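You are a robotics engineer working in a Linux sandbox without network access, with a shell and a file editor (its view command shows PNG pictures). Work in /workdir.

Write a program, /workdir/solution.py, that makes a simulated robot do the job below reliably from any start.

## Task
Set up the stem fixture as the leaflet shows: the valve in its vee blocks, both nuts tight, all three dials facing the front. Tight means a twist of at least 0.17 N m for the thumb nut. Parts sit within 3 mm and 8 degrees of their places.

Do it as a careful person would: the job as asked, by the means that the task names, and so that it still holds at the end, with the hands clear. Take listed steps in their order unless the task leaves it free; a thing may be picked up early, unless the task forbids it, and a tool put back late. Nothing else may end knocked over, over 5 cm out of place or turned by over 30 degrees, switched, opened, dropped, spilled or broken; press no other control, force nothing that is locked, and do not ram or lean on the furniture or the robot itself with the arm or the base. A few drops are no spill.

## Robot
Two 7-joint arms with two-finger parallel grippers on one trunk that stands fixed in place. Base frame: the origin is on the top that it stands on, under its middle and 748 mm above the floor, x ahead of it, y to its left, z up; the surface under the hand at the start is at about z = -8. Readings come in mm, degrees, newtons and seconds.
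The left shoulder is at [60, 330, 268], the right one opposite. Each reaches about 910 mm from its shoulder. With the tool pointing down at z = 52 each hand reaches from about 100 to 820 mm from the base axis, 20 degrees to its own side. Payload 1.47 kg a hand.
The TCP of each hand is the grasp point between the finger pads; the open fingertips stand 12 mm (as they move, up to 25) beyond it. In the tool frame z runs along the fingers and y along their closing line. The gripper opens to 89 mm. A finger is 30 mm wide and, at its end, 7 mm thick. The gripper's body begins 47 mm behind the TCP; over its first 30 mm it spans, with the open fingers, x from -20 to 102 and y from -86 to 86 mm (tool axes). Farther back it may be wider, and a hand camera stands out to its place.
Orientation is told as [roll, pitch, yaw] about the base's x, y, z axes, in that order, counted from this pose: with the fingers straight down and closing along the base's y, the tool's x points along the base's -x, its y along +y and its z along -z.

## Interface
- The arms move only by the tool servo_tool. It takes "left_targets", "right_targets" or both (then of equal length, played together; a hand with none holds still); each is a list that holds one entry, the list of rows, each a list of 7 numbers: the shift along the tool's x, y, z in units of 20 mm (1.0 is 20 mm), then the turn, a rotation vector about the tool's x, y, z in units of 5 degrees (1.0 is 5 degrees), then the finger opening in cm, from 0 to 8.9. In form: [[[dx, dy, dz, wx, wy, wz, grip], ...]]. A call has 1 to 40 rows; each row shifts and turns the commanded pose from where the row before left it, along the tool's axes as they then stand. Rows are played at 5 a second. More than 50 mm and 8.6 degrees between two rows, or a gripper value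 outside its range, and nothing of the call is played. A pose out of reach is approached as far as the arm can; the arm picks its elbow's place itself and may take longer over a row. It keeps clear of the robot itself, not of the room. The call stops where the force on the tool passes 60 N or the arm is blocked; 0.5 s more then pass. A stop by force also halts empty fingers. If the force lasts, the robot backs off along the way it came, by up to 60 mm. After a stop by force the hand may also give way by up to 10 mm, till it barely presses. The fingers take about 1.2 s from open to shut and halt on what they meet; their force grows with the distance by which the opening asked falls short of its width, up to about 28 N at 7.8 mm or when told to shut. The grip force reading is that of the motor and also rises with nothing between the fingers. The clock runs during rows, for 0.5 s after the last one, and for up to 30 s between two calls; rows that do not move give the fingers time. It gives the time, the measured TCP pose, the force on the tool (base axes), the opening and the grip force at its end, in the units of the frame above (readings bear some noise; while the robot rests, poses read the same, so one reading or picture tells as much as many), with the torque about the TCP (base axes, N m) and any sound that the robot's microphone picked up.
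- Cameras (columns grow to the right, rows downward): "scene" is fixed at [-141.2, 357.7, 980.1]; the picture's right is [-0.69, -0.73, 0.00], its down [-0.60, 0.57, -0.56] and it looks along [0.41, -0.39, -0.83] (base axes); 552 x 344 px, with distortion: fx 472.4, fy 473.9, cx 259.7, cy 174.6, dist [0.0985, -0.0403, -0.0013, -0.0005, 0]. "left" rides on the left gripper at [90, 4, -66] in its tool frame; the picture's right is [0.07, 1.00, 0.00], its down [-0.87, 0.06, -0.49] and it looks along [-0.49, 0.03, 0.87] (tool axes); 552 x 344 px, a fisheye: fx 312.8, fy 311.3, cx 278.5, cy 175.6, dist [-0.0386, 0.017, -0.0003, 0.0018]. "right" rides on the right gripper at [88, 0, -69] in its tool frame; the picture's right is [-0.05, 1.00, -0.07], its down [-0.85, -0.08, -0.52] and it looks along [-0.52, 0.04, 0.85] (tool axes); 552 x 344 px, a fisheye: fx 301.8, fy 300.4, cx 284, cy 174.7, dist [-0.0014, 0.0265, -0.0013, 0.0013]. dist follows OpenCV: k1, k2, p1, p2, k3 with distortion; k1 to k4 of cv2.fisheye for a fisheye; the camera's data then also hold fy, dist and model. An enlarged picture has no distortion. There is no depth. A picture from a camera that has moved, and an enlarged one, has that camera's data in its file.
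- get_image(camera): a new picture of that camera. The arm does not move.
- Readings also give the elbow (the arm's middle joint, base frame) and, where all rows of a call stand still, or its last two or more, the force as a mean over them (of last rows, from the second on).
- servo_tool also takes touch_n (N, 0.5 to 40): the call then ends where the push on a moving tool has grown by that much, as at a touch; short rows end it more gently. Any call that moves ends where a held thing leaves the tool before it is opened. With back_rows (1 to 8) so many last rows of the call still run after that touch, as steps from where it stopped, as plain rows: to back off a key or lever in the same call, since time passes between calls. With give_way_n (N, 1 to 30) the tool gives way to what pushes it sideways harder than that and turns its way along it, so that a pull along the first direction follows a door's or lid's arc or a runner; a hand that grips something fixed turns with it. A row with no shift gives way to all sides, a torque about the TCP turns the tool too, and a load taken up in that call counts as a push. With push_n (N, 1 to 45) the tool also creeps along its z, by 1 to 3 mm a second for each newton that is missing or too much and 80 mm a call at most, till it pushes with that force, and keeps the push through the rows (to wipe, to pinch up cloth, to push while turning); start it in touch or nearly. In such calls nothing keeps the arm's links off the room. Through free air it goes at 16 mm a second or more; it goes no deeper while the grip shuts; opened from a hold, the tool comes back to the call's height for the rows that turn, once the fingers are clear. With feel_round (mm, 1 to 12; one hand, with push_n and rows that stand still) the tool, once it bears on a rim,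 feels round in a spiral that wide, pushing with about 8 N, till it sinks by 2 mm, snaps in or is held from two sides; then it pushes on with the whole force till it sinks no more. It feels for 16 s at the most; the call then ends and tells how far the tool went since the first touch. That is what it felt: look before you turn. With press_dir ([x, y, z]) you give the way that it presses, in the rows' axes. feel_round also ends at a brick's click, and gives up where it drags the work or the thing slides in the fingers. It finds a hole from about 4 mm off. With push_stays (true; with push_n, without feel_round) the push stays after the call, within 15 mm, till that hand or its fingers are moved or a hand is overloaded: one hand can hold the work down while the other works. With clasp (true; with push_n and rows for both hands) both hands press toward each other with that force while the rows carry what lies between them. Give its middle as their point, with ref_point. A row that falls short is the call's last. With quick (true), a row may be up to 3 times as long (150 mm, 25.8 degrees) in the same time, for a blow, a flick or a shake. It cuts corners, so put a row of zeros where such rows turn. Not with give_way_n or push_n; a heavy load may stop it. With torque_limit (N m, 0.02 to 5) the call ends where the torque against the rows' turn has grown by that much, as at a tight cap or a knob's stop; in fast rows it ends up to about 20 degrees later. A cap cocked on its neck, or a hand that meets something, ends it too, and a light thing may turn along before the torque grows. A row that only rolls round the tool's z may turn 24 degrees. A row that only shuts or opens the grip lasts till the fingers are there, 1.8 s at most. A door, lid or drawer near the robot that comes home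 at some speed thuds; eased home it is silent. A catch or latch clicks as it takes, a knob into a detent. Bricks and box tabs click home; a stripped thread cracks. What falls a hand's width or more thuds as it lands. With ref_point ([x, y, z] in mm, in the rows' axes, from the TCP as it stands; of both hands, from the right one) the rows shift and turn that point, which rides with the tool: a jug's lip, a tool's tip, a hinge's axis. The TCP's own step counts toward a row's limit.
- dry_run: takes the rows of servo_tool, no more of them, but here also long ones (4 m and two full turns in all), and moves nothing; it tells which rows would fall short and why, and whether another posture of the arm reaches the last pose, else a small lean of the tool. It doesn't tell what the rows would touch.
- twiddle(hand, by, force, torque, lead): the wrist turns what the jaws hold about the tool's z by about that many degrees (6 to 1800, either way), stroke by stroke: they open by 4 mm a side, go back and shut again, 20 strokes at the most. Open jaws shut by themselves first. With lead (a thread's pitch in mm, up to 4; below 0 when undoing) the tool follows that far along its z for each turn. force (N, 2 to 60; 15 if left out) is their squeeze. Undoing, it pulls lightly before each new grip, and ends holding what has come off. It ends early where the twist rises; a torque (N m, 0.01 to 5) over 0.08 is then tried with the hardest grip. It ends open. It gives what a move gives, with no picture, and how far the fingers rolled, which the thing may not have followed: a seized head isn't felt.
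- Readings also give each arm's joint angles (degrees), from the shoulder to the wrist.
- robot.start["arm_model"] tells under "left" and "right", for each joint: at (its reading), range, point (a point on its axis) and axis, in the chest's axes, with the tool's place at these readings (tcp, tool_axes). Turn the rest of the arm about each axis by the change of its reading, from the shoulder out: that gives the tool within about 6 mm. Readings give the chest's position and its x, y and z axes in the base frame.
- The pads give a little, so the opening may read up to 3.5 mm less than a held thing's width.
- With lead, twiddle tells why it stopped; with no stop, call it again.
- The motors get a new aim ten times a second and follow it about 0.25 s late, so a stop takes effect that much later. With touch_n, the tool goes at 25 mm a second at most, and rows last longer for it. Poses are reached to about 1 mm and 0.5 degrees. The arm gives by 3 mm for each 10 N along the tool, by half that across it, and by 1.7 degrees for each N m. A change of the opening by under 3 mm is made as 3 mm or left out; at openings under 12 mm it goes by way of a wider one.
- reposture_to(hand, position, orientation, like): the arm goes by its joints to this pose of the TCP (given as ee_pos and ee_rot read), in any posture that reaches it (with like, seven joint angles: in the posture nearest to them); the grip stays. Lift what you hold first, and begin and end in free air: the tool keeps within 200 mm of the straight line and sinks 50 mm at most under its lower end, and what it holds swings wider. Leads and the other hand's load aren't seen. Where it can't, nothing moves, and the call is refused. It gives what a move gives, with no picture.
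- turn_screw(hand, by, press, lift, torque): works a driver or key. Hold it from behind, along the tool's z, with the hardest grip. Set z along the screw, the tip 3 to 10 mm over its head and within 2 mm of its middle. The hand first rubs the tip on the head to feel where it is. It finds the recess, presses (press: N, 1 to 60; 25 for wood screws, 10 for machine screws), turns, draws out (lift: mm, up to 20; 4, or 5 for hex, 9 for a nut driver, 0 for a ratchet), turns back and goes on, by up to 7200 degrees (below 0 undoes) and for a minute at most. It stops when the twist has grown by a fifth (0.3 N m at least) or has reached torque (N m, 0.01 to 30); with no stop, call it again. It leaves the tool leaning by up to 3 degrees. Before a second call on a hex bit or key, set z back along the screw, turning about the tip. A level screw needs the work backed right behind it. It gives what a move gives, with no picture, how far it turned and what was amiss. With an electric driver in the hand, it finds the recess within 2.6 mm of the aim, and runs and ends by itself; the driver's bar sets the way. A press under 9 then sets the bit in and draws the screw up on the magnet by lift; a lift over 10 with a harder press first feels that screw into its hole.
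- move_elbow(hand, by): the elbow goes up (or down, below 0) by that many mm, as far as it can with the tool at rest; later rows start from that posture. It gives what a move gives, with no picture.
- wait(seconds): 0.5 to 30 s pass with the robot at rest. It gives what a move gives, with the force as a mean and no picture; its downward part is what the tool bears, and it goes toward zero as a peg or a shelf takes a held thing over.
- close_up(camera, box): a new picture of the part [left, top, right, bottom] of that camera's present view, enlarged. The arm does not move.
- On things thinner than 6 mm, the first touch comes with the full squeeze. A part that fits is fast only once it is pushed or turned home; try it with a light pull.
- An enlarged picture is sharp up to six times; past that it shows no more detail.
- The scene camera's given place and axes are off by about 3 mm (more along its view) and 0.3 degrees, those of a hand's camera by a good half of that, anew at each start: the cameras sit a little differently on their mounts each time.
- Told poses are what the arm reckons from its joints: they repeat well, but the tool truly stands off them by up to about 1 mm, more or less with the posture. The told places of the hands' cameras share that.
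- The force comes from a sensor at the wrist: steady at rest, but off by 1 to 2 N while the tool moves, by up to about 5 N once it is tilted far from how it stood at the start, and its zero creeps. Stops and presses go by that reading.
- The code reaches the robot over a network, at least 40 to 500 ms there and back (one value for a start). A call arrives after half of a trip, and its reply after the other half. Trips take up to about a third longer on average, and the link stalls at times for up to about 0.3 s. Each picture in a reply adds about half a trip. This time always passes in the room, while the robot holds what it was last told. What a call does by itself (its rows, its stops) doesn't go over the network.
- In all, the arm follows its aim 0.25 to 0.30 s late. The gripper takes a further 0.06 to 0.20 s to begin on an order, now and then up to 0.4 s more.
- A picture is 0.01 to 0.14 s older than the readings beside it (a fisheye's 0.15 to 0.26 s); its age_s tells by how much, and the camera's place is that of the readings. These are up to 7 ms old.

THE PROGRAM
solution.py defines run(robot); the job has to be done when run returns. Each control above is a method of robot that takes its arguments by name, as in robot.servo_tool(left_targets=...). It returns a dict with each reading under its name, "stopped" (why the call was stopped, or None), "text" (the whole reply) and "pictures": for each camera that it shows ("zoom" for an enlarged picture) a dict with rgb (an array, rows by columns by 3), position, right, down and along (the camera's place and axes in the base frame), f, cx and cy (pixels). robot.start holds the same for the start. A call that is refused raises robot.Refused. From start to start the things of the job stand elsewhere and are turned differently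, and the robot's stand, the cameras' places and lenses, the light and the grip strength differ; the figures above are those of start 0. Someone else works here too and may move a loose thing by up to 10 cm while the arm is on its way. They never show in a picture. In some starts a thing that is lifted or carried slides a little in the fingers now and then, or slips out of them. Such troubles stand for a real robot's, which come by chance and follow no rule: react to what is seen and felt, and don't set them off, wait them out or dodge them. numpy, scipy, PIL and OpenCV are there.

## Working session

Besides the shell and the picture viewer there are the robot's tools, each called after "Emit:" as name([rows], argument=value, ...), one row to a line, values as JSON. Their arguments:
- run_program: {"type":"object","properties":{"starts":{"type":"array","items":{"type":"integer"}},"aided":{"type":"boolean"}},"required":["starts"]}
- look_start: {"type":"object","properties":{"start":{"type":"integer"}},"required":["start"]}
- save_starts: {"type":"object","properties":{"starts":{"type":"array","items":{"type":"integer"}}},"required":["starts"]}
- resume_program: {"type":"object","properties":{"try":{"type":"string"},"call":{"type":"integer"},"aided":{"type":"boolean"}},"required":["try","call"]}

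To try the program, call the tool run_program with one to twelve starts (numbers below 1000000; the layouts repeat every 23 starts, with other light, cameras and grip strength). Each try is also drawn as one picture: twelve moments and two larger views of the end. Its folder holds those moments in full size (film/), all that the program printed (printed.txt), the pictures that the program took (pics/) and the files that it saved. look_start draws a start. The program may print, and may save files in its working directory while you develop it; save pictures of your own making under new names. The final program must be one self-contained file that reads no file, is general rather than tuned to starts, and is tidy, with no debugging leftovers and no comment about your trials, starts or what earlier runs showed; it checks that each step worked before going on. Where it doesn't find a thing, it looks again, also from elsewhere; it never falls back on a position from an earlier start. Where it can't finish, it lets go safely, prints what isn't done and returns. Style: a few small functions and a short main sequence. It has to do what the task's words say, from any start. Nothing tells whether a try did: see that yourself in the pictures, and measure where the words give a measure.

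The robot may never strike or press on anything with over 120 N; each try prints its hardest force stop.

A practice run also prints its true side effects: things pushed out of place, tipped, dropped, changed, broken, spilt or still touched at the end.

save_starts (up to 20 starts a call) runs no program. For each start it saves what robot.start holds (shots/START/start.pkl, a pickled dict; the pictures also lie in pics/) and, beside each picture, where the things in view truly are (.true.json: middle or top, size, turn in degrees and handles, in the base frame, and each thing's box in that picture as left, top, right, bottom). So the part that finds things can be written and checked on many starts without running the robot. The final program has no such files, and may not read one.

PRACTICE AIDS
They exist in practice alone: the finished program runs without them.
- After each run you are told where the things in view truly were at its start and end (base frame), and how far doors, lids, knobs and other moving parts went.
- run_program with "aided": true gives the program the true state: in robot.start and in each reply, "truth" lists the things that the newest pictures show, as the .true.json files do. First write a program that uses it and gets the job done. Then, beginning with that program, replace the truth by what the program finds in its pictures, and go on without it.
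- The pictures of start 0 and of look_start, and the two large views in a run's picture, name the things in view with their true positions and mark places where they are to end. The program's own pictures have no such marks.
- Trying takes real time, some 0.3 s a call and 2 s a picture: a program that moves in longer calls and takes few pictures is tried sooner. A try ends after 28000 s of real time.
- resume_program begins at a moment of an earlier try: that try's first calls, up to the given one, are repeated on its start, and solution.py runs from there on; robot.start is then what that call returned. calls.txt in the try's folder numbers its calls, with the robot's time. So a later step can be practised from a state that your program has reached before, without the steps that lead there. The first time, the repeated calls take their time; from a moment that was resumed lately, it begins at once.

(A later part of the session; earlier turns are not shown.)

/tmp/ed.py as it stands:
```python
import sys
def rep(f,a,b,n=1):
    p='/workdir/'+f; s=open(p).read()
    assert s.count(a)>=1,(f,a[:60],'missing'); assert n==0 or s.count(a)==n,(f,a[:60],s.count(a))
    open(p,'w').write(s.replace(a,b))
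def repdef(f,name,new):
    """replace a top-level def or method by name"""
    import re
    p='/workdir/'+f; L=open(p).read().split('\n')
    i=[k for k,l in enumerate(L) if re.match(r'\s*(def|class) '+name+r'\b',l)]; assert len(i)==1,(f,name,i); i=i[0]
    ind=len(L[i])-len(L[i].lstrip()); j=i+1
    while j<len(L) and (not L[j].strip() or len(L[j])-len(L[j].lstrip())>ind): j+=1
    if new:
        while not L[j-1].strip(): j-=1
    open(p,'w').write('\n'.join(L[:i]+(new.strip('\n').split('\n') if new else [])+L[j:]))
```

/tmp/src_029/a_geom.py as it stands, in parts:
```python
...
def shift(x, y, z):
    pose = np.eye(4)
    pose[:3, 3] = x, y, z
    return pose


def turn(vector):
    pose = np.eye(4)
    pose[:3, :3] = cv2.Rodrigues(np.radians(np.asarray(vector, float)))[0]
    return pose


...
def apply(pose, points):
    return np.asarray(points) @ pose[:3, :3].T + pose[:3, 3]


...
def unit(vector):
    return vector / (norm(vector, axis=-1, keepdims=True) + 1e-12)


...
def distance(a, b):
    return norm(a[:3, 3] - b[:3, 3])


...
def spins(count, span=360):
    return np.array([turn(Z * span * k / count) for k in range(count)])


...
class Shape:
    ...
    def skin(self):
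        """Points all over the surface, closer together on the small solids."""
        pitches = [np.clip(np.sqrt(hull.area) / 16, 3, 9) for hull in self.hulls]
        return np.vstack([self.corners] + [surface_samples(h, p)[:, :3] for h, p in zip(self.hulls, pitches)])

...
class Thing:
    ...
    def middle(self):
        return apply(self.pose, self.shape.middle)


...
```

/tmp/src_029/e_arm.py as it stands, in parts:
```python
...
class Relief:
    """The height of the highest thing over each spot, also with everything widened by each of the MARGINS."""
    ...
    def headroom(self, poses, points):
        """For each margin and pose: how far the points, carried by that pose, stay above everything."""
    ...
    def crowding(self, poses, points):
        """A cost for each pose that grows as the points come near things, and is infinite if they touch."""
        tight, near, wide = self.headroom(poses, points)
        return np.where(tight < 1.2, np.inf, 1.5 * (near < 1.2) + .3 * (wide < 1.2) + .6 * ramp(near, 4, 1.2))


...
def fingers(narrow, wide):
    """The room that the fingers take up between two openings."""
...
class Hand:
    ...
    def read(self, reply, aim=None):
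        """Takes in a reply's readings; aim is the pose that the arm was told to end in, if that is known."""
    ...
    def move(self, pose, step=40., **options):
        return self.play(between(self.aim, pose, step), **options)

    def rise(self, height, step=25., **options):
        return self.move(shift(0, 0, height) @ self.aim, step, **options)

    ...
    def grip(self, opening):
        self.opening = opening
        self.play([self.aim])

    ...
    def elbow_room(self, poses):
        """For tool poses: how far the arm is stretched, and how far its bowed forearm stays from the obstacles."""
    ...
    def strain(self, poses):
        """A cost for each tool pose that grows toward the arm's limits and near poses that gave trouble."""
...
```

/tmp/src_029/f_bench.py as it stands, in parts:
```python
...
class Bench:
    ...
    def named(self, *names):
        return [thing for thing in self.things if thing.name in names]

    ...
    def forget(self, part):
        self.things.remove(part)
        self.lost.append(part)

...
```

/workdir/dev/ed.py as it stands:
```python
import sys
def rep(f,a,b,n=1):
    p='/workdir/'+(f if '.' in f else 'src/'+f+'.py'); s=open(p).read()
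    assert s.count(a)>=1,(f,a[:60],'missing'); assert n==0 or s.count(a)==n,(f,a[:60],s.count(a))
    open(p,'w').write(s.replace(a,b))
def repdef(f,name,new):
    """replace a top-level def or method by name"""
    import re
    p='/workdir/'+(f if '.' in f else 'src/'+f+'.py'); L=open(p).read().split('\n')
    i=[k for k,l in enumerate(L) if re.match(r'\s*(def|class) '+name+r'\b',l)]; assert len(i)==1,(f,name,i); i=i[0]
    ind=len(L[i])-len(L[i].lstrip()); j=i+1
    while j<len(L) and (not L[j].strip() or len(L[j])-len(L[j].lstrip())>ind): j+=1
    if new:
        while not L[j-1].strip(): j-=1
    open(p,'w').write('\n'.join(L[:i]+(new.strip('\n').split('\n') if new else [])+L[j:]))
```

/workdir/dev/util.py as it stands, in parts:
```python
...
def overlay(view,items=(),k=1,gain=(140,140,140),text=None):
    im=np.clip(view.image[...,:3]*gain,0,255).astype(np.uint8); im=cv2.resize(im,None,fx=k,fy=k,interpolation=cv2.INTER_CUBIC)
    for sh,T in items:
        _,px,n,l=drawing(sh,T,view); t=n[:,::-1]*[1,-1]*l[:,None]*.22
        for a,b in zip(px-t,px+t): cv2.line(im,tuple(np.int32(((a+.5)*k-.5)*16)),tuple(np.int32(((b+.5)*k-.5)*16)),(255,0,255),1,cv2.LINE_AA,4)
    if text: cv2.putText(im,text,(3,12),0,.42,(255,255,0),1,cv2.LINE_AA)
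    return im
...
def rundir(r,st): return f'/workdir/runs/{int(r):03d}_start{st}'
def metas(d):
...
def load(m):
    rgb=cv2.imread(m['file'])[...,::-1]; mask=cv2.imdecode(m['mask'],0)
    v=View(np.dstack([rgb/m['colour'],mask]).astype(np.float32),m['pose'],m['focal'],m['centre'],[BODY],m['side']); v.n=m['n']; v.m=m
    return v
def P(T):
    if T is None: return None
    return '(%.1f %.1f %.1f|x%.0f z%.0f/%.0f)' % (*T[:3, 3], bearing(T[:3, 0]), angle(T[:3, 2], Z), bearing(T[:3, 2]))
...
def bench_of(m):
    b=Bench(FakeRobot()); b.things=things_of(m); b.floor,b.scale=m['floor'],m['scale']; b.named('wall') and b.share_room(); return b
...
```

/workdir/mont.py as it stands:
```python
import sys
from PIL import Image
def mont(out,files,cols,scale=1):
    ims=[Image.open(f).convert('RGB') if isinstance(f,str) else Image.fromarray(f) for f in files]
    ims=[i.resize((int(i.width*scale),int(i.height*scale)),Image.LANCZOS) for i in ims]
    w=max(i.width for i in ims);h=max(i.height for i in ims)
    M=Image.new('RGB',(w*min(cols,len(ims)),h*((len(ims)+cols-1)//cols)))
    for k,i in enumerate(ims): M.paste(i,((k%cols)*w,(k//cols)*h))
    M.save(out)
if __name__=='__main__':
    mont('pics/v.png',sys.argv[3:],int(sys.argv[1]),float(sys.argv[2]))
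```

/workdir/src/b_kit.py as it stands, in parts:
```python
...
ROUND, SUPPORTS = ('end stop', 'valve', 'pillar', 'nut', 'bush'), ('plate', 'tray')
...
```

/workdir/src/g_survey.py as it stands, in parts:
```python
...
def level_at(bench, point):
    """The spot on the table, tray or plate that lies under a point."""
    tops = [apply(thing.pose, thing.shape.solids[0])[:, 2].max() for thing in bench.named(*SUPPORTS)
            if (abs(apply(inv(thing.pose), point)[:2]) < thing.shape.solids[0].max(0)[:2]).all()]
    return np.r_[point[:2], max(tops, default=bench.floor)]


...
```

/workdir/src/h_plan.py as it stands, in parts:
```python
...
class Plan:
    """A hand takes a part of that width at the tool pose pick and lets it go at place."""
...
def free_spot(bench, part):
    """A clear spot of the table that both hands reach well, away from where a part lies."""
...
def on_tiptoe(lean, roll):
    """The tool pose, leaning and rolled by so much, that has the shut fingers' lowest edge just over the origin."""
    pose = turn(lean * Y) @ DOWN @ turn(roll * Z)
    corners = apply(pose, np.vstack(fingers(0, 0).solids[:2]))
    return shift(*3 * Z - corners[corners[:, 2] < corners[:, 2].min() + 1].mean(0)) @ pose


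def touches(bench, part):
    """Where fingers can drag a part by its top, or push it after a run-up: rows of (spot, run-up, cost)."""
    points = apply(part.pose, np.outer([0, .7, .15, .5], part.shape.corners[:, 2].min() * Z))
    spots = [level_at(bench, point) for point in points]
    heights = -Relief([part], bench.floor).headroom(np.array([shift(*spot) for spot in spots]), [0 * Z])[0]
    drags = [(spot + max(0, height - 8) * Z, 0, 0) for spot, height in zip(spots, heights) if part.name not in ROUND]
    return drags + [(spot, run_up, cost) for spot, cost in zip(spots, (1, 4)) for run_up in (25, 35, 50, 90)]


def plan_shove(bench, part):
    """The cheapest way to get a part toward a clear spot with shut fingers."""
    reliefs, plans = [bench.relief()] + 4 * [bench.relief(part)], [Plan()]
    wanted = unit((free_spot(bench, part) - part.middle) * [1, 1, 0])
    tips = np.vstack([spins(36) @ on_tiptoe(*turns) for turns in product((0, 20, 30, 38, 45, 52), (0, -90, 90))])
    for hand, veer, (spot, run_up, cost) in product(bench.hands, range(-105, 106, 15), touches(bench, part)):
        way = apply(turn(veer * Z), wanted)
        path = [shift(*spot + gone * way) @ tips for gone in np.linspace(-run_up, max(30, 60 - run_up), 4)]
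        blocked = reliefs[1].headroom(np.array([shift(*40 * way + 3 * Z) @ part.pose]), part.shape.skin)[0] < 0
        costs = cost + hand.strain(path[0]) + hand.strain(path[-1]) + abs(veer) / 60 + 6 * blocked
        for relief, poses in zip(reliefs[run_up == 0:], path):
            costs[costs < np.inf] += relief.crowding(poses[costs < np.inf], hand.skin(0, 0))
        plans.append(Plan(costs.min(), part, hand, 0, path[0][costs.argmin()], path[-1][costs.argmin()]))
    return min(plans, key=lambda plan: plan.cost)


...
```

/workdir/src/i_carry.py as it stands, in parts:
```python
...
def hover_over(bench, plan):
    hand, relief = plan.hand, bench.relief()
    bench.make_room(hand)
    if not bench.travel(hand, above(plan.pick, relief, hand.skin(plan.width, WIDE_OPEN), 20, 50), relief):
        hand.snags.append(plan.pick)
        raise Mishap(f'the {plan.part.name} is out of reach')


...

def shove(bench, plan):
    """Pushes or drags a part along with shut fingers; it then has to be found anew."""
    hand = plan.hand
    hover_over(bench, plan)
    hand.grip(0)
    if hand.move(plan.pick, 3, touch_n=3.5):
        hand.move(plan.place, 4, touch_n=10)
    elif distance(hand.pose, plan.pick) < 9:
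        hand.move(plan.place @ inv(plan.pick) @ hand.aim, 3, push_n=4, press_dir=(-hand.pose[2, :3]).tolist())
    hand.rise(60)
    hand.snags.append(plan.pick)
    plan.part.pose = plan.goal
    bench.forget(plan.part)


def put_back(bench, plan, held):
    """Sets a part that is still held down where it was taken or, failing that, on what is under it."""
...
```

```bash
cd /workdir && cat src/e_arm.py
```

```text
# ---------------------------------------------------------------- obstacles

class Relief:
    """The height of the highest thing over each spot, also with everything widened by each of the MARGINS."""
    CELL, CORNER, SIZE, MARGINS = 1.5, np.array([-300, -1000]), np.array([960, 1340]), (1, 3, 8)

    def __init__(self, things, floor):
        self.floor, heights = floor, np.full(self.SIZE, floor, np.float32)
        for thing in things:
            for corners, planes in zip(thing.shape.solids, thing.shape.planes):
                self.raise_to(heights, apply(thing.pose, corners), planes @ inv(thing.pose))
        self.maps = [cv2.dilate(heights, cv2.getStructuringElement(cv2.MORPH_ELLIPSE, (2 * m + 1,) * 2))
                     for m in self.MARGINS]

    def raise_to(self, heights, corners, planes):
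        cells = np.round((corners[:, :2] - self.CORNER) / self.CELL).astype(np.int32)
        low, high = np.clip([cells.min(0), cells.max(0)], 0, self.SIZE - 1)
        shadow = np.zeros(high - low + 1, np.uint8)
        cv2.fillConvexPoly(shadow, cv2.convexHull(np.int32(cells - low)[:, ::-1].copy()), 1)
        cells, roof = np.argwhere(shadow) + low, planes[planes[:, 2] > .05]
        top = (-((cells * self.CELL + self.CORNER) @ roof[:, :2].T + roof[:, 3]) / roof[:, 2]).min(1)
        heights[tuple(cells.T)] = np.maximum(heights[tuple(cells.T)], top)

    def headroom(self, poses, points):
        """For each margin and pose: how far the points, carried by that pose, stay above everything."""
        room, points = np.zeros((3, len(poses))), np.float32(np.c_[points, np.ones(len(points))].T)
        for first in range(0, len(poses), 100):
            placed = np.float32(poses[first:first + 100, :3]) @ points
            i, j = (np.int32(placed[:, k] / self.CELL + float(.5 - self.CORNER[k] / self.CELL)).clip(0, self.SIZE[k] - 1)
                    for k in (0, 1))
            cells = i * self.SIZE[1] + j
            room[:, first:first + 100] = [(placed[:, 2] - heights.take(cells)).min(1) for heights in self.maps]
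        return room

    def lifted_over(self, poses, points):
        """A row of poses, raised in one hump so that the points pass well over everything."""
        tight, _, wide = self.headroom(poses, points)
        over_floor = (poses[:, 2, :3] @ points.T).min(1) + poses[:, 2, 3] - self.floor
        needed = poses[:, 2, 3] + np.maximum(22 - np.maximum(wide, tight - 90), 68 - over_floor).clip(0)
        needed = sliding_window_view(np.pad(needed, 3, 'edge'), 7).max(1)
        poses[:, 2, 3] = np.minimum(np.maximum.accumulate(needed), np.maximum.accumulate(needed[::-1])[::-1])
        return poses

    def crowding(self, poses, points):
        """A cost for each pose that grows as the points come near things, and is infinite if they touch."""
        tight, near, wide = self.headroom(poses, points)
        return np.where(tight < 1.2, np.inf, 1.5 * (near < 1.2) + .3 * (wide < 1.2) + .6 * ramp(near, 4, 1.2))


def robot_body(shoulders):
    """The columns of the arms and the mast between them."""
    solids = [lathe([(56, -10), (50, 60)]), box([-90, 80], [-28, 28], [60, 102]),
              np.vstack([ring(20, 100), ring(20, 700, shift(-220, 0, 0))])]
    for x, y, _ in shoulders:
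        solids += [lathe([(67, 0), (66, 14)], shift(x, y, 0)), lathe([(50, 0), (52, 330)], shift(x, y, 0))]
    return Thing('robot', Shape([('dark', solid) for solid in solids]), SAME, True)


# ---------------------------------------------------------------- the hands

DOWN, WIDE_OPEN = UPSIDE_DOWN, 88.
UPPER_ARM, FOREARM, WRIST_OFFSET, WRIST = 298., 351., 76., -247 * Z
TUCK = 25  # how far, at least, the elbow of an outstretched arm leans away from a wall
NEAR_TABLE = box(range(100, 400, 6), range(-380, 381, 6), [0])


class Mishap(Exception):
    """A step did not go as planned."""


def fingertip(opening):
    """How far the fingertips stand beyond the TCP."""
    return np.sqrt(55 ** 2 - (opening / 2 - 9) ** 2) - 30


@lru_cache(64)
def fingers(narrow, wide):
    """The room that the fingers take up between two openings."""
    inner, outer, tip = narrow / 2, wide / 2, max(fingertip(narrow), fingertip(wide))
    knuckle = (inner + 3, tip - 42), (outer + 18, tip - 41), (min(outer + 62, 86), tip - 68), (86, -77), (12, -77)
    solids = [box([-15.5, 15.5], [inner, outer + 7], [tip - 44, tip]),
              box([-8, 8], [inner + 7, outer + 13], [tip - 44, tip - 8]),
              np.array([(x, y, z) for x in (-15, 15) for y, z in knuckle])]
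    return Shape([('dark', solid * [1, side, 1]) for solid in solids for side in (-1, 1)])


def between(a, b, step, degrees=7.8):
    """Poses on the straight way from a to b, without a."""
    rotation = rotation_vector(inv(a) @ b)
    count = int(max(distance(a, b) / step, norm(rotation) / degrees)) + 1
    return [moved_to(a @ turn(rotation * t), a[:3, 3] * (1 - t) + b[:3, 3] * t) for t in np.arange(1, count + 1) / count]


class Hand:
    def __init__(self, robot, side):
        self.robot, self.side, self.outward = robot, side, 1 if side == 'left' else -1
        self.read(robot.start)
        self.opening, self.lens = self.width, robot.start['pictures'][side]
        self.mount = inv(self.pose) @ camera_pose(self.lens)
        self.mount_error, self.table_colour, self.snags, self.obstacles = SAME, None, [], []
        self.berth, self.cramped = self.pose, True
        self.shoulder = np.add(robot.start['chest position'], robot.start['arm_model'][side]['point'][0])
        camera = box([-18, 22], [-22, 22], [-36, 17]) + self.mount[:3, 3]
        self.body = Shape([('dark', np.vstack([box([-22, 22], [-60, 60], [-47]), box([-40, 40], [-62, 62], [-95, -150])])),
                           ('dark', camera), ('dark', np.vstack([camera[::2], box([35], [-12, 12], [-110, -150])])),
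                           ('dark', lathe([(48, -150), (52, -290)], sides=12))])

    @property
    def parked(self):
        return distance(self.pose, self.berth) < 10

    def read(self, reply, aim=None):
        """Takes in a reply's readings; aim is the pose that the arm was told to end in, if that is known."""
        self.reply, self.width, self.still = reply, reply[f'{self.side}_grip_width'], False
        tilt = Rotation.from_euler('xyz', reply[f'{self.side}_ee_rot'], degrees=True).as_rotvec(degrees=True)
        self.aim = self.pose = shift(*reply[f'{self.side}_ee_pos']) @ turn(tilt) @ DOWN
        self.joints = np.array(reply[f'{self.side}_joint angles'])
        self.roll = self.joints[6] * self.outward
        if aim is not None and not reply['stopped'] and distance(aim, self.pose) < 2:
            error = inv(aim) @ self.pose
            self.aim = aim @ nudge(.3 * np.r_[error[:3, 3], rotation_vector(error)])

    def rows(self, poses):
        steps = inv([self.aim, *poses[:-1]]) @ poses
        return np.c_[steps[:, :3, 3] / 20, rotation_vector(steps) / 5, np.full(len(steps), self.opening / 10)].tolist()

    def play(self, poses, **options):
        """Moves through the poses; tells whether it got through."""
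        for stage in np.array_split(poses, (len(poses) + 39) // 40):
            self.read(self.robot.servo_tool(**{f'{self.side}_targets': [self.rows(stage)]}, **options), stage[-1])
            if self.reply['stopped'] or ('out of reach' in self.reply['text'] and distance(self.pose, stage[-1]) > 6):
                return False
        return True

    def move(self, pose, step=40., **options):
        return self.play(between(self.aim, pose, step), **options)

    def rise(self, height, step=25., **options):
        return self.move(shift(0, 0, height) @ self.aim, step, **options)

    def settle(self):
        if not self.still:
            self.read(self.robot.wait(seconds=.5), self.aim)
            self.still = True

    def grip(self, opening):
        self.opening = opening
        self.play([self.aim])

    def reposture(self, like):
        """Takes the posture nearest to these joint angles, with the tool back where it is."""
        place, tilt = self.reply[f'{self.side}_ee_pos'], self.reply[f'{self.side}_ee_rot']
        with suppress(self.robot.Refused):
            self.read(self.robot.reposture_to(hand=self.side, position=place, orientation=tilt, like=list(map(float, like))))

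    def mind_elbow(self):
        """Brings the elbow back up if it has sagged; beside a wall, tucks that of an outstretched arm inward."""
        reach = apply(self.pose, WRIST) - self.shoulder
        normal = np.cross(reach, self.reply[f'{self.side}_elbow'] - self.shoulder)
        if self.cramped and self.joints[1] > 35:
            if self.joints[2] > -TUCK:
                self.reposture(self.joints + np.array([.4, 0, -1, 0, 1, 0, 0]) * (self.joints[2] + TUCK + 15))
        elif angle(normal, np.cross(reach, Z)) > (5 if self.cramped and normal[2] * self.outward > 0 else 32):
            with suppress(self.robot.Refused):
                self.read(self.robot.move_elbow(hand=self.side, by=300), self.aim)

    def reaches(self, poses):
        """Asks the robot whether the arm can follow these poses from where it is."""
        chosen = np.unique(np.linspace(0, len(poses) - 1, 40).round().astype(int))
        try:
            reply = self.robot.dry_run(**{f'{self.side}_targets': [self.rows(np.array(poses)[chosen])]})
        except self.robot.Refused:
            return False
        return 'every row is in reach' in reply['text']

    def skin(self, narrow, wide):
        return np.vstack([fingers(round(narrow), round(wide)).skin, self.body.skin])

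    def posture(self, poses):
        """Bearing from the shoulder, lean from straight down and wrist roll (0: camera outward) of tool poses."""
        heading = bearing(poses[:, :3, 3] - 200 * poses[:, :3, 2] - self.shoulder)
        local = Rotation.from_euler('z', -heading, degrees=True).as_matrix() @ poses[:, :3, :3]
        lean = unit(np.cross(-Z, local[:, :, 2])) * angle(-Z, local[:, :, 2])[:, None]
        return heading, lean, bearing(Rotation.from_rotvec(-lean, degrees=True).apply(local[:, :, 0].copy()))

    def elbow_room(self, poses):
        """For tool poses: how far the arm is stretched, and how far its bowed forearm stays from the obstacles."""
        wrist, ahead = apply_each(poses, WRIST) - self.shoulder, poses[:, :3, 2]
        reach = wrist + WRIST_OFFSET * unit(np.cross(np.cross(wrist, ahead), ahead))
        length, aside = norm(reach, axis=1, keepdims=True), unit(np.cross(Z, wrist))
        along = np.clip((length ** 2 + UPPER_ARM ** 2 - FOREARM ** 2) / (2 * length), -UPPER_ARM, UPPER_ARM)
        up, out = np.cross(unit(reach), aside), self.outward * aside
        tuck = np.radians(TUCK) * self.cramped * ramp(length, 520, 580)
        elbow = unit(reach) * along + unit(up - tuck * out) * np.sqrt(UPPER_ARM ** 2 - along ** 2)
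        forearm = [wrist, reach] + [elbow + t * (reach - elbow) + 65 * unit(out + tuck * up) for t in (0, .3, .6)]
        gaps = [thing.shape.outside(apply(inv(thing.pose), self.shoulder + points))
                for thing in self.obstacles for points in forearm]
        return length[:, 0], np.min([np.full(len(poses), 500.), *gaps], 0)

    def strain(self, poses):
        """A cost for each tool pose that grows toward the arm's limits and near poses that gave trouble."""
        _, lean, roll = self.posture(poses)
        wrist, (stretch, room) = apply_each(poses, WRIST), self.elbow_room(poses)
        tilt, out = norm(lean, axis=1), norm((wrist - self.shoulder)[:, :2], axis=1)
        to_other = norm(([wrist, poses[:, :3, 3]] - self.shoulder * [1, -1, 1])[..., :2], axis=2).min(0)
        cost = (stretch / 1350 + 3 * ramp(stretch, 570, 650) + 3 * ramp(out, 260, 130) + 3 * ramp(to_other, 280, 170)
                + (tilt / 50) ** 2 + .3 * (tilt > 3) + (roll / 200) ** 2 + 2 * ramp(abs(roll) + abs(lean[:, 0]), 140, 200)
                + 3 * ramp(room, 90, 50))
        trouble = sum(2 * np.exp(-(((poses - snag) / [.7, .7, .35, 70]) ** 2).sum((1, 2)))
                      + .8 * np.exp(-(norm(wrist - apply(snag, WRIST), axis=1) / 60) ** 2) for snag in self.snags)
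        barred = (stretch > 650) | (stretch < 112) | (out < 120 + 90 * self.cramped) | (tilt > 68) | (room < 50)
        return np.where(barred | (trouble > 10), np.inf, cost + trouble)

    def arc(self, start, roll, goal, bulge):
        """Closely spaced poses that swing round the shoulder from start to goal, farther out by bulge midway."""
        ends = np.array([start, goal])
        headings, leans, rolls = self.posture(ends)
        rolls[0] += 360 * round((roll - rolls[0]) / 360)
        offsets = ends[:, :3, 3] - self.shoulder
        ends = np.c_[headings, leans, rolls, bearing(offsets), norm(offsets[:, :2], axis=1), offsets[:, 2], [0, np.pi]]
        count = int(max(distance(start, goal) / 30, norm(np.diff(leans, axis=0)) / 5, np.ptp(headings + rolls) / 6.5)) + 1
        return np.array([shift(*self.shoulder + apply(turn(v[5] * Z), [v[6] + bulge * np.sin(v[8]), 0, v[7]]))
                         @ turn(v[0] * Z) @ turn(v[1:4]) @ turn((v[4] + 180) * Z) @ DOWN
                         for v in np.linspace(*ends, 3 * count + 1)])

    def route(self, start, roll, goal, relief, skin):
        """Poses that lead from above start to above goal over everything, with room for the elbow, or None."""
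        found = []
        for bulge in (0, 50, 100, 150) if self.cramped else (0,):
            poses = relief.lifted_over(self.arc(start, roll, goal, bulge), skin)[::3]
            if poses[:, 2, 3].max() < max(560, start[2, 3], goal[2, 3]) + 1:
                stretch, room = self.elbow_room(poses)
                overstretched = stretch.max() > max(570, stretch[0], stretch[-1]) + 10
                found.append((min(room.min(), 90) - bulge * (.05 + overstretched), list(poses)))
        return best_of(found)[1]

    def follow(self, poses):
        """Moves along the poses, and backs off if the arm runs into something."""
        steps = [self.aim] + [pose for a, b in zip([self.aim] + poses, poses) for pose in between(a, b, 46)]
        if not self.play(steps[1:]):
            trouble = self.reply['stopped'] or 'the arm fell short'
            if not self.reply['stopped']:
                self.snags.append(poses[-1])
            elif 'blocked' in trouble:
                self.snags.append(self.pose)
                self.move(steps[max(0, np.argmin([distance(step, self.pose) for step in steps]) - 2)])
            raise Mishap(trouble)

    def picture(self, point, radius):
        """An enlarged picture of the ball about a point, in multiples of the table's colour, without the fingers."""
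        local = apply(inv(self.pose @ self.mount), point)
        middle = [self.lens['cx'], self.lens['cy']] + unit(local[:2]) * np.radians(angle(local, Z)) * self.lens['f']
        half, size = max(22, self.lens['f'] * np.arctan(radius / norm(local))), np.array(self.lens['rgb'].shape[1::-1])
        window = np.r_[np.clip(middle - half, 0, size - 40), np.clip(middle + half, 40, size)]
        shot = self.robot.close_up(camera=self.side, box=window.astype(int).tolist())['pictures']['zoom']
        view = View(None, camera_pose(shot) @ self.mount_error, shot['f'], (shot['cx'], shot['cy']), side=self.side)
        tool = camera_pose(shot) @ inv(self.mount)
        apart = round(self.width) + 9 * (self.opening == 0)
        own = fingers(apart, apart).solids + self.body.solids[:1]
        free = covered(view, [apply(tool, solid) for solid in own], shot['rgb'].shape[:2], 3) == 0
        if self.table_colour is None:
            self.table_colour = commonest_colour(sample(shot['rgb'], view.project(NEAR_TABLE)))
        view.image = np.dstack([shot['rgb'] / self.table_colour, free]).astype(np.float32)
        return view


def camera_pose(shot):
    axes = Rotation.from_matrix(np.c_[shot['right'], shot['down'], shot['along']])
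    return shift(*shot['position']) @ turn(axes.as_rotvec(degrees=True))


def commonest_colour(colours):
    logs = np.log(colours[colours.min(1) > 30] + 1.)
    hues = logs[:, [0, 2]] - logs[:, [1]]
    alike = norm(hues - hues[::60, None], axis=2) < .06
    return np.exp(np.median(logs[alike[alike.sum(1).argmax()]], 0))
```

```bash
cd /workdir && cp -r src /tmp/src_033 && cat > /tmp/e.py <<'E'
exec(open('/workdir/dev/ed.py').read())
repdef('h_plan','touches','''def touches(bench, part):
    """Where fingers can drag a part by its top, tow it by its stem or push it: rows of (spot, run-up, opening, cost)."""
    points = apply(part.pose, np.outer([0, .7, .15, .5], part.shape.corners[:, 2].min() * Z))
    spots = [level_at(bench, point) for point in points]
    heights = -Relief([part], bench.floor).headroom(np.array([shift(*spot) for spot in spots]), [0 * Z])[0]
    drags = [(spot + max(0, height - 8) * Z, 0, 0, 1) for spot, height in zip(spots, heights) if part.name not in ROUND]
    tows = [(spots[1], 0, 20, 0)] * (part.name == 'dial')
    return drags + tows + [(spot, run_up, 0, cost) for spot, cost in zip(spots, (2, 5)) for run_up in (25, 35, 50, 90)]
''')
repdef('h_plan','plan_shove','''def plan_shove(bench, part):
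    """The cheapest way to slide a part toward a clear spot."""
    reliefs, plans = [bench.relief()] + 4 * [bench.relief(part)], [Plan()]
    wanted = unit((free_spot(bench, part) - part.middle) * [1, 1, 0])
    tips = np.vstack([spins(36) @ on_tiptoe(*turns) for turns in product((0, 20, 30, 38, 45, 52), (0, -90, 90))])
    for hand, veer, (spot, run_up, opening, cost) in product(bench.hands, range(-105, 106, 15), touches(bench, part)):
        way = apply(turn(veer * Z), wanted)
        path = [shift(*spot + gone * way) @ tips for gone in np.linspace(-run_up, max(30, 60 - run_up), 4)]
        blocked = reliefs[1].headroom(np.array([shift(*40 * way + 3 * Z) @ part.pose]), part.shape.skin)[0] < 0
        costs = cost + hand.strain(path[0]) + hand.strain(path[-1]) + abs(veer) / 60 + 6 * blocked
        for relief, poses in zip(reliefs[run_up == opening:], path):
            costs[costs < np.inf] += relief.crowding(poses[costs < np.inf], hand.skin(opening, opening))
        plans.append(Plan(costs.min(), part, hand, opening, path[0][costs.argmin()], path[-1][costs.argmin()]))
    return min(plans, key=lambda plan: plan.cost)
''')
repdef('i_carry','shove','''def shove(bench, plan):
    """Pushes, tows or drags a part along the table; it then has to be found anew."""
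    hand = plan.hand
    hover_over(bench, plan)
    hand.grip(plan.width)
    if hand.move(plan.pick, 3, touch_n=3.5):
        hand.grip(0)
        hand.move(plan.place, 4, touch_n=10)
        hand.grip(plan.width)
    elif distance(hand.pose, plan.pick) < 9:
        hand.move(plan.place @ inv(plan.pick) @ hand.aim, 3, push_n=4, press_dir=(-hand.pose[2, :3]).tolist())
    hand.rise(60)
    hand.snags.append(plan.pick)
    plan.part.pose = plan.goal
    bench.forget(plan.part)
''')
E
python3 /tmp/e.py; cat > /tmp/t517.py <<'E'
exec(open('/workdir/dev/util.py').read())
for r,st in ((33,517),(32,264),(33,402),(33,356),(33,172),(32,195),(32,448),(32,379),(32,241)):
    try: ms=metas(rundir(r,st))
    except Exception as e: print(r,st,'none'); continue
    for m in ms[::-1]:
        far=[T for n,T,f in m['things'] if n=='dial' and T[0,3]>860]
        if far: last=m
    b=bench_of(last); d=max(b.named('dial'),key=lambda t:t.middle[0])
    p=plan_shove(b,d); print(st,P(d.pose),p.cost,p.width,P(p.pick),P(p.place))
E
ls runs | tail -22 | tr '\n' ' '; python3 /tmp/t517.py
```

```text
030_start236 030_start237 030_start238 030_start239 030_start240 030_start241 032_start195 032_start241 032_start264 032_start356 032_start379 032_start402 032_start448 032_start517 033_start172 033_start242 033_start243 033_start244 033_start245 033_start356 033_start402 033_start517 517 (930.2 149.8 14.7|x-140 z74/31) 10.216196460203573 0 (890.1 129.1 30.3|x-0 z135/-0) (830.1 127.9 30.3|x-0 z135/-0)
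264 (943.6 127.7 12.6|x160 z74/-38) inf 0.0 None None
402 (943.0 170.5 2.9|x109 z92/19) 15.077564743728622 0 (894.7 153.9 29.9|x20 z128/20) (837.4 136.1 29.9|x20 z128/20)
356 (942.0 129.3 3.3|x-86 z93/4) 10.54805914332195 0 (894.5 126.7 32.0|x-0 z135/-0) (834.9 119.6 32.0|x-0 z135/-0)
172 (917.0 177.1 7.1|x123 z88/32) 6.783174239550323 0 (872.7 153.3 27.3|x-80 z142/10) (813.6 142.8 27.3|x-80 z142/10)
195 (920.3 188.4 5.6|x125 z89/35) 7.146833408547281 0 (877.3 162.8 26.6|x-80 z142/10) (819.2 147.7 26.6|x-80 z142/10)
448 (930.5 159.2 4.8|x69 z89/-21) 9.076804346455548 0 (882.5 172.6 25.8|x-80 z142/10) (824.9 156.0 25.8|x-80 z142/10)
379 (901.1 166.3 3.4|x118 z91/28) 5.552764183354656 0 (855.2 146.8 26.5|x-90 z142/-0) (796.8 133.0 26.5|x-90 z142/-0)
241 (914.9 178.0 4.5|x130 z87/39) 6.938381001755873 0 (873.5 151.7 24.2|x-90 z142/-0) (814.4 141.2 24.2|x-90 z142/-0)
```

```bash
cd /workdir && cat > /tmp/t517.py <<'E'
exec(open('/workdir/dev/util.py').read())
old=touches
for r,st in ((33,517),(32,264),(33,402),(33,356),(33,172),(32,448)):
    ms=metas(rundir(r,st))
    for m in ms[::-1]:
        far=[T for n,T,f in m['things'] if n=='dial' and T[0,3]>860]
        if far: last=m
    b=bench_of(last); d=max(b.named('dial'),key=lambda t:t.middle[0]); print(st,P(d.pose),b.floor)
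    for k,o in ((.7,20),(.7,32),(.85,32)):
        touches=lambda b,p:[(level_at(b,apply(p.pose,-60*k*Z)),0,o,0)]
        p=plan_shove(b,d); print('  ',k,o,round(p.cost,1),p.width,P(p.pick),P(p.place),p.hand and p.hand.elbow_room(p.pick[None]))
E
python3 /tmp/t517.py
```

```text
517 (930.2 149.8 14.7|x-140 z74/31) -3.680345090247172
   0.7 20 inf 0.0 None None None
   0.7 32 inf 0.0 None None None
   0.85 32 inf 0.0 None None None
264 (943.6 127.7 12.6|x160 z74/-38) -5.452967484465941
   0.7 20 inf 0.0 None None None
   0.7 32 inf 0.0 None None None
   0.85 32 inf 0.0 None None None
402 (943.0 170.5 2.9|x109 z92/19) -6.5158948307575635
   0.7 20 inf 0.0 None None None
   0.7 32 inf 0.0 None None None
   0.85 32 inf 0.0 None None None
356 (942.0 129.3 3.3|x-86 z93/4) -6.19405754981709
   0.7 20 inf 0.0 None None None
   0.7 32 inf 0.0 None None None
   0.85 32 inf 0.0 None None None
172 (917.0 177.1 7.1|x123 z88/32) -3.161619994029934
   0.7 20 12.4 20 (875.7 152.5 28.0|x20 z135/20) (815.9 157.7 28.0|x20 z135/20) (array([637.57]), array([102.8]))
   0.7 32 inf 0.0 None None None
   0.85 32 8.8 32 (871.4 148.9 28.5|x20 z142/20) (811.6 154.1 28.5|x20 z142/20) (array([645.85]), array([90.36]))
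448 (930.5 159.2 4.8|x69 z89/-21) -5.587566433043694
   0.7 20 inf 0.0 None None None
   0.7 32 inf 0.0 None None None
   0.85 32 inf 0.0 None None None
```

```bash
cd /workdir && cat > /tmp/t517.py <<'E'
exec(open('/workdir/dev/util.py').read())
np.set_printoptions(precision=0)
for r,st in ((33,517),(32,264)):
    ms=metas(rundir(r,st))
    for m in ms[::-1]:
        far=[T for n,T,f in m['things'] if n=='dial' and T[0,3]>860]
        if far: last=m
    b=bench_of(last); d=max(b.named('dial'),key=lambda t:t.middle[0]); print(st,P(d.pose),b.floor, P(b.named('leaflet')[0].pose))
    spot=level_at(b,apply(d.pose,-46*Z)); print(spot); rel=b.relief()
    for h in b.hands:
      for lean in (38,45,52,58,64):
        T=np.array([shift(*spot)@turn(a*Z)@on_tiptoe(lean,0) for a in (-20,-10,0,10,20,30)])
        s,room=h.elbow_room(T); print(h.side,lean,s,room,h.strain(T),rel.crowding(T,h.skin(24,24)))
E
python3 /tmp/t517.py
```

```text
517 (930.2 149.8 14.7|x-140 z74/31) -3.680345090247172 (588.0 193.7 -5.1|x-5 z0/5)
[893. 127.  -4.]
left 38 [951. 951. 947. 939. 926. 909.] [65. 57. 48. 40. 32. 25.] [inf inf inf inf inf inf] [inf inf inf  2.  1.  1.]
left 45 [983. 984. 979. 969. 953. 934.] [64. 54. 44. 35. 25. 14.] [inf inf inf inf inf inf] [inf inf inf inf inf  2.]
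left 52 [1013. 1014. 1009.  997.  980.  958.] [62. 51. 40. 29. 17.  5.] [inf inf inf inf inf inf] [inf inf inf inf inf inf]
left 58 [1038. 1039. 1033. 1020. 1001.  977.] [61. 48. 36. 24.  2. 10.] [inf inf inf inf inf inf] [inf inf inf inf inf inf]
left 64 [1061. 1062. 1056. 1042. 1021.  995.] [59. 45. 32. 17. -5. 15.] [inf inf inf inf inf inf] [inf inf inf inf inf inf]
right 38 [ 991. 1010. 1025. 1036. 1043. 1044.] [132. 135. 138. 141. 142. 142.] [inf inf inf inf inf inf] [inf inf inf  2.  1.  1.]
right 45 [1014. 1036. 1054. 1067. 1075. 1077.] [120. 124. 128. 131. 132. 133.] [inf inf inf inf inf inf] [inf inf inf inf inf  2.]
right 52 [1036. 1061. 1081. 1096. 1105. 1107.] [105. 109. 114. 118. 120. 121.] [inf inf inf inf inf inf] [inf inf inf inf inf inf]
right 58 [1054. 1081. 1103. 1120. 1129. 1132.] [103. 111. 114. 111. 107. 108.] [inf inf inf inf inf inf] [inf inf inf inf inf inf]
right 64 [1071. 1100. 1124. 1142. 1152. 1155.] [114. 124. 127. 108. 108.  98.] [inf inf inf inf inf inf] [inf inf inf inf inf inf]
264 (943.6 127.7 12.6|x160 z74/-38) -5.452967484465941 (591.1 198.7 -8.7|x-4 z0/-57)
[909. 155.  -5.]
left 38 [960. 961. 958. 950. 938. 922.] [61. 53. 45. 37. 29. 21.] [inf inf inf inf inf inf] [ 1.  1.  2. inf inf inf]
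left 45 [992. 994. 990. 981. 966. 948.] [61. 51. 41. 32. 23.  9.] [inf inf inf inf inf inf] [inf inf inf inf inf inf]
left 52 [1022. 1024. 1020. 1010.  993.  972.] [59. 48. 37. 26.  7. 14.] [inf inf inf inf inf inf] [inf inf inf inf inf inf]
left 58 [1047. 1049. 1044. 1033. 1015.  992.] [58. 46. 34. 21.  3. 20.] [inf inf inf inf inf inf] [inf inf inf inf inf inf]
left 64 [1070. 1072. 1067. 1055. 1036. 1011.] [56. 43. 30.  8.  6. 24.] [inf inf inf inf inf inf] [inf inf inf inf inf inf]
right 38 [1016. 1036. 1051. 1063. 1070. 1072.] [132. 135. 139. 141. 143. 143.] [inf inf inf inf inf inf] [ 1.  1.  2. inf inf inf]
right 45 [1039. 1061. 1080. 1094. 1102. 1105.] [120. 124. 128. 131. 133. 134.] [inf inf inf inf inf inf] [inf inf inf inf inf inf]
right 52 [1061. 1086. 1107. 1123. 1132. 1135.] [105. 110. 114. 118. 120. 121.] [inf inf inf inf inf inf] [inf inf inf inf inf inf]
right 58 [1078. 1106. 1129. 1146. 1157. 1160.] [112. 120. 116. 117. 112. 109.] [inf inf inf inf inf inf] [inf inf inf inf inf inf]
right 64 [1095. 1125. 1149. 1168. 1179. 1183.] [123. 133. 119. 107. 109. 108.] [inf inf inf inf inf inf] [inf inf inf inf inf inf]
```

```bash
cd /workdir && sed -i 's/turn(a\*Z)/turn((a+180)*Z)/; s/for h in b.hands:/for h in b.hands[:1]:/' /tmp/t517.py && python3 /tmp/t517.py
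```

```text
517 (930.2 149.8 14.7|x-140 z74/31) -3.680345090247172 (588.0 193.7 -5.1|x-5 z0/5)
[893. 127.  -4.]
left 38 [650. 649. 652. 659. 671. 686.] [34. 41. 49. 58. 67. 76.] [inf inf inf inf inf inf] [inf inf inf inf inf inf]
left 45 [634. 634. 637. 644. 657. 674.] [54. 65. 77. 84. 65. 76.] [ 7.  6.  5.  5. inf inf] [inf inf inf inf inf inf]
left 52 [624. 624. 627. 633. 646. 665.] [50. 57. 70. 87. 79. 52.] [inf  6.  5.  4.  6. inf] [inf inf inf inf inf inf]
left 58 [620. 620. 621. 627. 639. 660.] [45. 45. 60. 82. 72. 38.] [inf inf  6.  5.  6. inf] [inf inf inf inf inf inf]
left 64 [620. 621. 619. 622. 635. 656.] [44. 28. 48. 77. 66. 30.] [inf inf inf  5.  7. inf] [inf inf inf inf inf inf]
264 (943.6 127.7 12.6|x160 z74/-38) -5.452967484465941 (591.1 198.7 -8.7|x-4 z0/-57)
[909. 155.  -5.]
left 38 [660. 659. 661. 667. 678. 692.] [28. 35. 42. 50. 60. 69.] [inf inf inf inf inf inf] [inf inf inf inf inf inf]
left 45 [645. 643. 646. 652. 663. 680.] [33. 45. 54. 46. 57. 69.] [inf inf  7. inf inf inf] [inf inf inf inf inf inf]
left 52 [635. 634. 635. 641. 653. 670.] [33. 40. 51. 66. 54. 68.] [inf inf  7.  6. inf inf] [inf inf inf inf inf inf]
left 58 [630. 630. 630. 635. 646. 665.] [30. 30. 41. 62. 76. 66.] [inf inf inf  7.  6. inf] [inf inf inf inf inf inf]
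left 64 [629. 631. 628. 631. 641. 661.] [31. 15. 27. 56. 79. 59.] [inf inf inf  7.  6. inf] [inf inf inf inf inf inf]
```

```bash
cd /workdir && cat >> /tmp/t517.py <<'E'
    h=b.hands[0]
    for lean,a in ((45,0),(52,0),(52,10),(52,20),(58,10)):
        T=shift(*spot)@turn((a+180)*Z)@on_tiptoe(lean,0); out=[]
        for t in b.things:
            if norm(t.middle-spot)<500:
                R=Relief([t],-100); 
                for nm,sk in (('fing',fingers(24,24).skin),('body',h.body.skin)):
                    g=R.headroom(T[None],sk)[0,0]
                    if g<3: out.append((t.name,nm,round(g)))
        print(lean,a,out,apply(T,h.skin(24,24))[:,2].min())
E
python3 /tmp/t517.py | grep -v ^left
```

```text
517 (930.2 149.8 14.7|x-140 z74/31) -3.680345090247172 (588.0 193.7 -5.1|x-5 z0/5)
[893. 127.  -4.]
45 0 [('tray', 'fing', -5), ('tray', 'body', 2), ('dial', 'fing', -7)] -1.1466685816406148
52 0 [('tray', 'fing', -9), ('tray', 'body', -5), ('dial', 'fing', -1)] -1.0863621393391654
52 10 [('tray', 'fing', -13), ('tray', 'body', -5)] -1.0863621393391654
52 20 [('tray', 'fing', -13), ('tray', 'body', -5)] -1.0863621393391654
58 10 [('tray', 'fing', -18), ('tray', 'body', -11)] -1.0298167797128102
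264 (943.6 127.7 12.6|x160 z74/-38) -5.452967484465941 (591.1 198.7 -8.7|x-4 z0/-57)
[909. 155.  -5.]
45 0 [('dial', 'fing', -5)] -2.919290975859383
52 0 [('leaflet', 'body', -1), ('dial', 'fing', 1)] -2.8589845335579334
52 10 [('tray', 'fing', -2), ('dial', 'fing', -3)] -2.8589845335579334
52 20 [('tray', 'fing', -3), ('tray', 'body', -5), ('dial', 'fing', -5)] -2.8589845335579334
58 10 [('tray', 'fing', -8), ('tray', 'body', -6), ('dial', 'fing', 0)] -2.802439173931578
```

```bash
cd /workdir && cat > /tmp/t517b.py <<'E'
exec(open('/workdir/dev/util.py').read())
ms=metas(rundir(33,517)); p=np.array([900,130,5.]); ims=[]
c=[m for m in ms if 779<m['call']<850]
for m in c[:9]:
    v=load(m); ims.append(cv2.resize(overlay(v,[],gain=(110,130,115),text=f"{m['n']} c{m['call']}"),(400,400)))
mont('pics/v.png',ims,3,1)
E
python3 /tmp/t517b.py
```

```text
(no output)
```

View /workdir/pics/v.png

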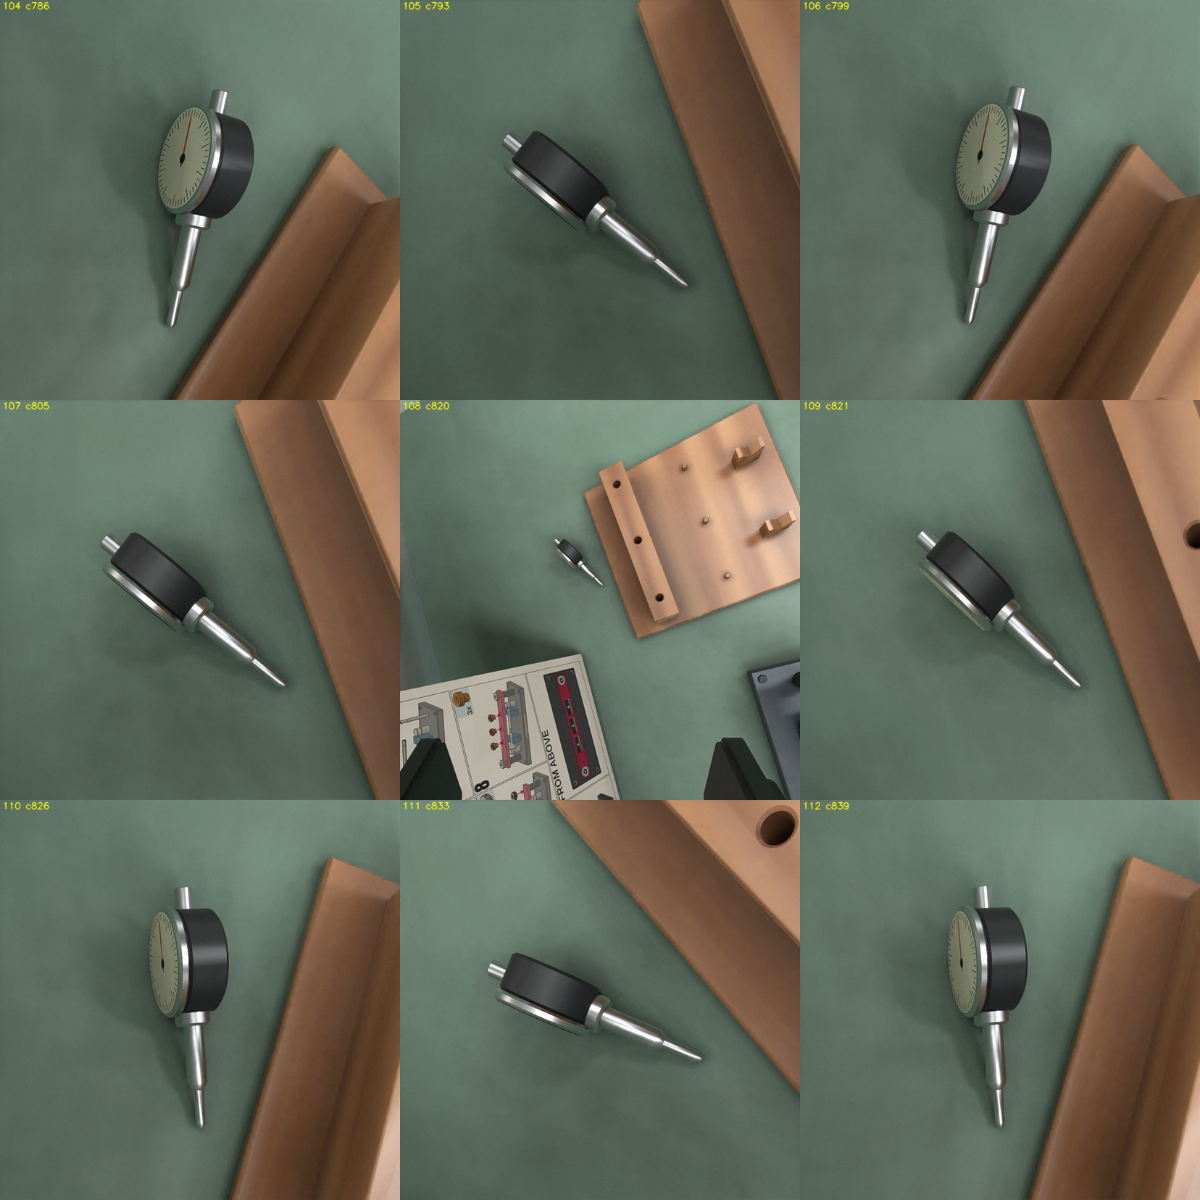

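```bash
cd /workdir && cat > /tmp/t517.py <<'E'
exec(open('/workdir/dev/util.py').read())
for r,st in ((33,517),(32,264),(33,402),(33,356),(32,448)):
    ms=metas(rundir(r,st))
    for m in ms[::-1]:
        far=[T for n,T,f in m['things'] if n=='dial' and T[0,3]>860]
        if far: last=m
    b=bench_of(last); d=max(b.named('dial'),key=lambda t:t.middle[0]); print(st,P(d.pose),b.floor)
    rel=b.relief(); h=b.hands[0]
    for k,o in product((.7,.8,.9),(14,20,28)):
        spot=level_at(b,apply(d.pose,-60*k*Z))
        opts=list(product(range(-40,41,5),(30,38,45,52,58),(0,-15,15,-30,30)))
        T=np.array([shift(*spot)@turn((a+180)*Z)@on_tiptoe(l,r)  for a,l,r in opts]); T[:,2,3]+=[o/2*abs(np.sin(np.radians(r)))*np.sin(np.radians(l))-1 for a,l,r in opts]
        c=h.strain(T)+rel.crowding(T,h.skin(o,o)); 
        if c.min()<np.inf: print('  ',k,o,np.isfinite(c).sum(),round(c.min(),1),opts[c.argmin()],{opts[i][2] for i in np.flatnonzero(np.isfinite(c))})
E
python3 /tmp/t517.py
```

```text
517 (930.2 149.8 14.7|x-140 z74/31) -3.680345090247172
   0.7 28 10 7.0 (15, 58, -30) {-30}
   0.8 28 15 6.3 (20, 52, -30) {-15, -30}
   0.9 28 27 5.2 (0, 45, -30) {-15, -30, 30}
264 (943.6 127.7 12.6|x160 z74/-38) -5.452967484465941
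   0.8 28 6 9.2 (0, 45, 30) {-15, -30, 30, 15}
   0.9 20 2 9.1 (-5, 45, 30) {30}
   0.9 28 18 7.4 (-5, 45, 30) {0, -30, 15, -15, 30}
402 (943.0 170.5 2.9|x109 z92/19) -6.5158948307575635
   0.7 14 1 9.6 (10, 45, 0) {0}
   0.7 20 1 9.6 (10, 45, 0) {0}
   0.7 28 7 8.0 (10, 45, 0) {0, -30, 15, -15, 30}
   0.8 14 2 8.6 (10, 45, 0) {0}
   0.8 20 2 7.0 (10, 45, 0) {0}
   0.8 28 6 7.0 (10, 45, 0) {0, -30, 30}
   0.9 14 2 8.3 (5, 45, 0) {0}
   0.9 20 2 8.3 (5, 45, 0) {0}
   0.9 28 18 7.7 (25, 52, -30) {0, -30, 15, -15, 30}
356 (942.0 129.3 3.3|x-86 z93/4) -6.19405754981709
   0.7 28 14 7.9 (15, 58, -30) {-15, -30}
   0.8 28 18 7.2 (15, 52, -30) {-15, -30}
   0.9 14 1 9.0 (-5, 38, 0) {0}
   0.9 20 3 9.0 (-10, 38, 0) {0}
   0.9 28 26 6.8 (15, 52, -30) {0, -15, -30, 30}
448 (930.5 159.2 4.8|x69 z89/-21) -5.587566433043694
   0.7 28 6 7.5 (20, 45, 30) {30}
   0.8 28 6 6.9 (20, 45, 30) {30}
   0.9 28 4 6.5 (20, 45, 30) {30}
```

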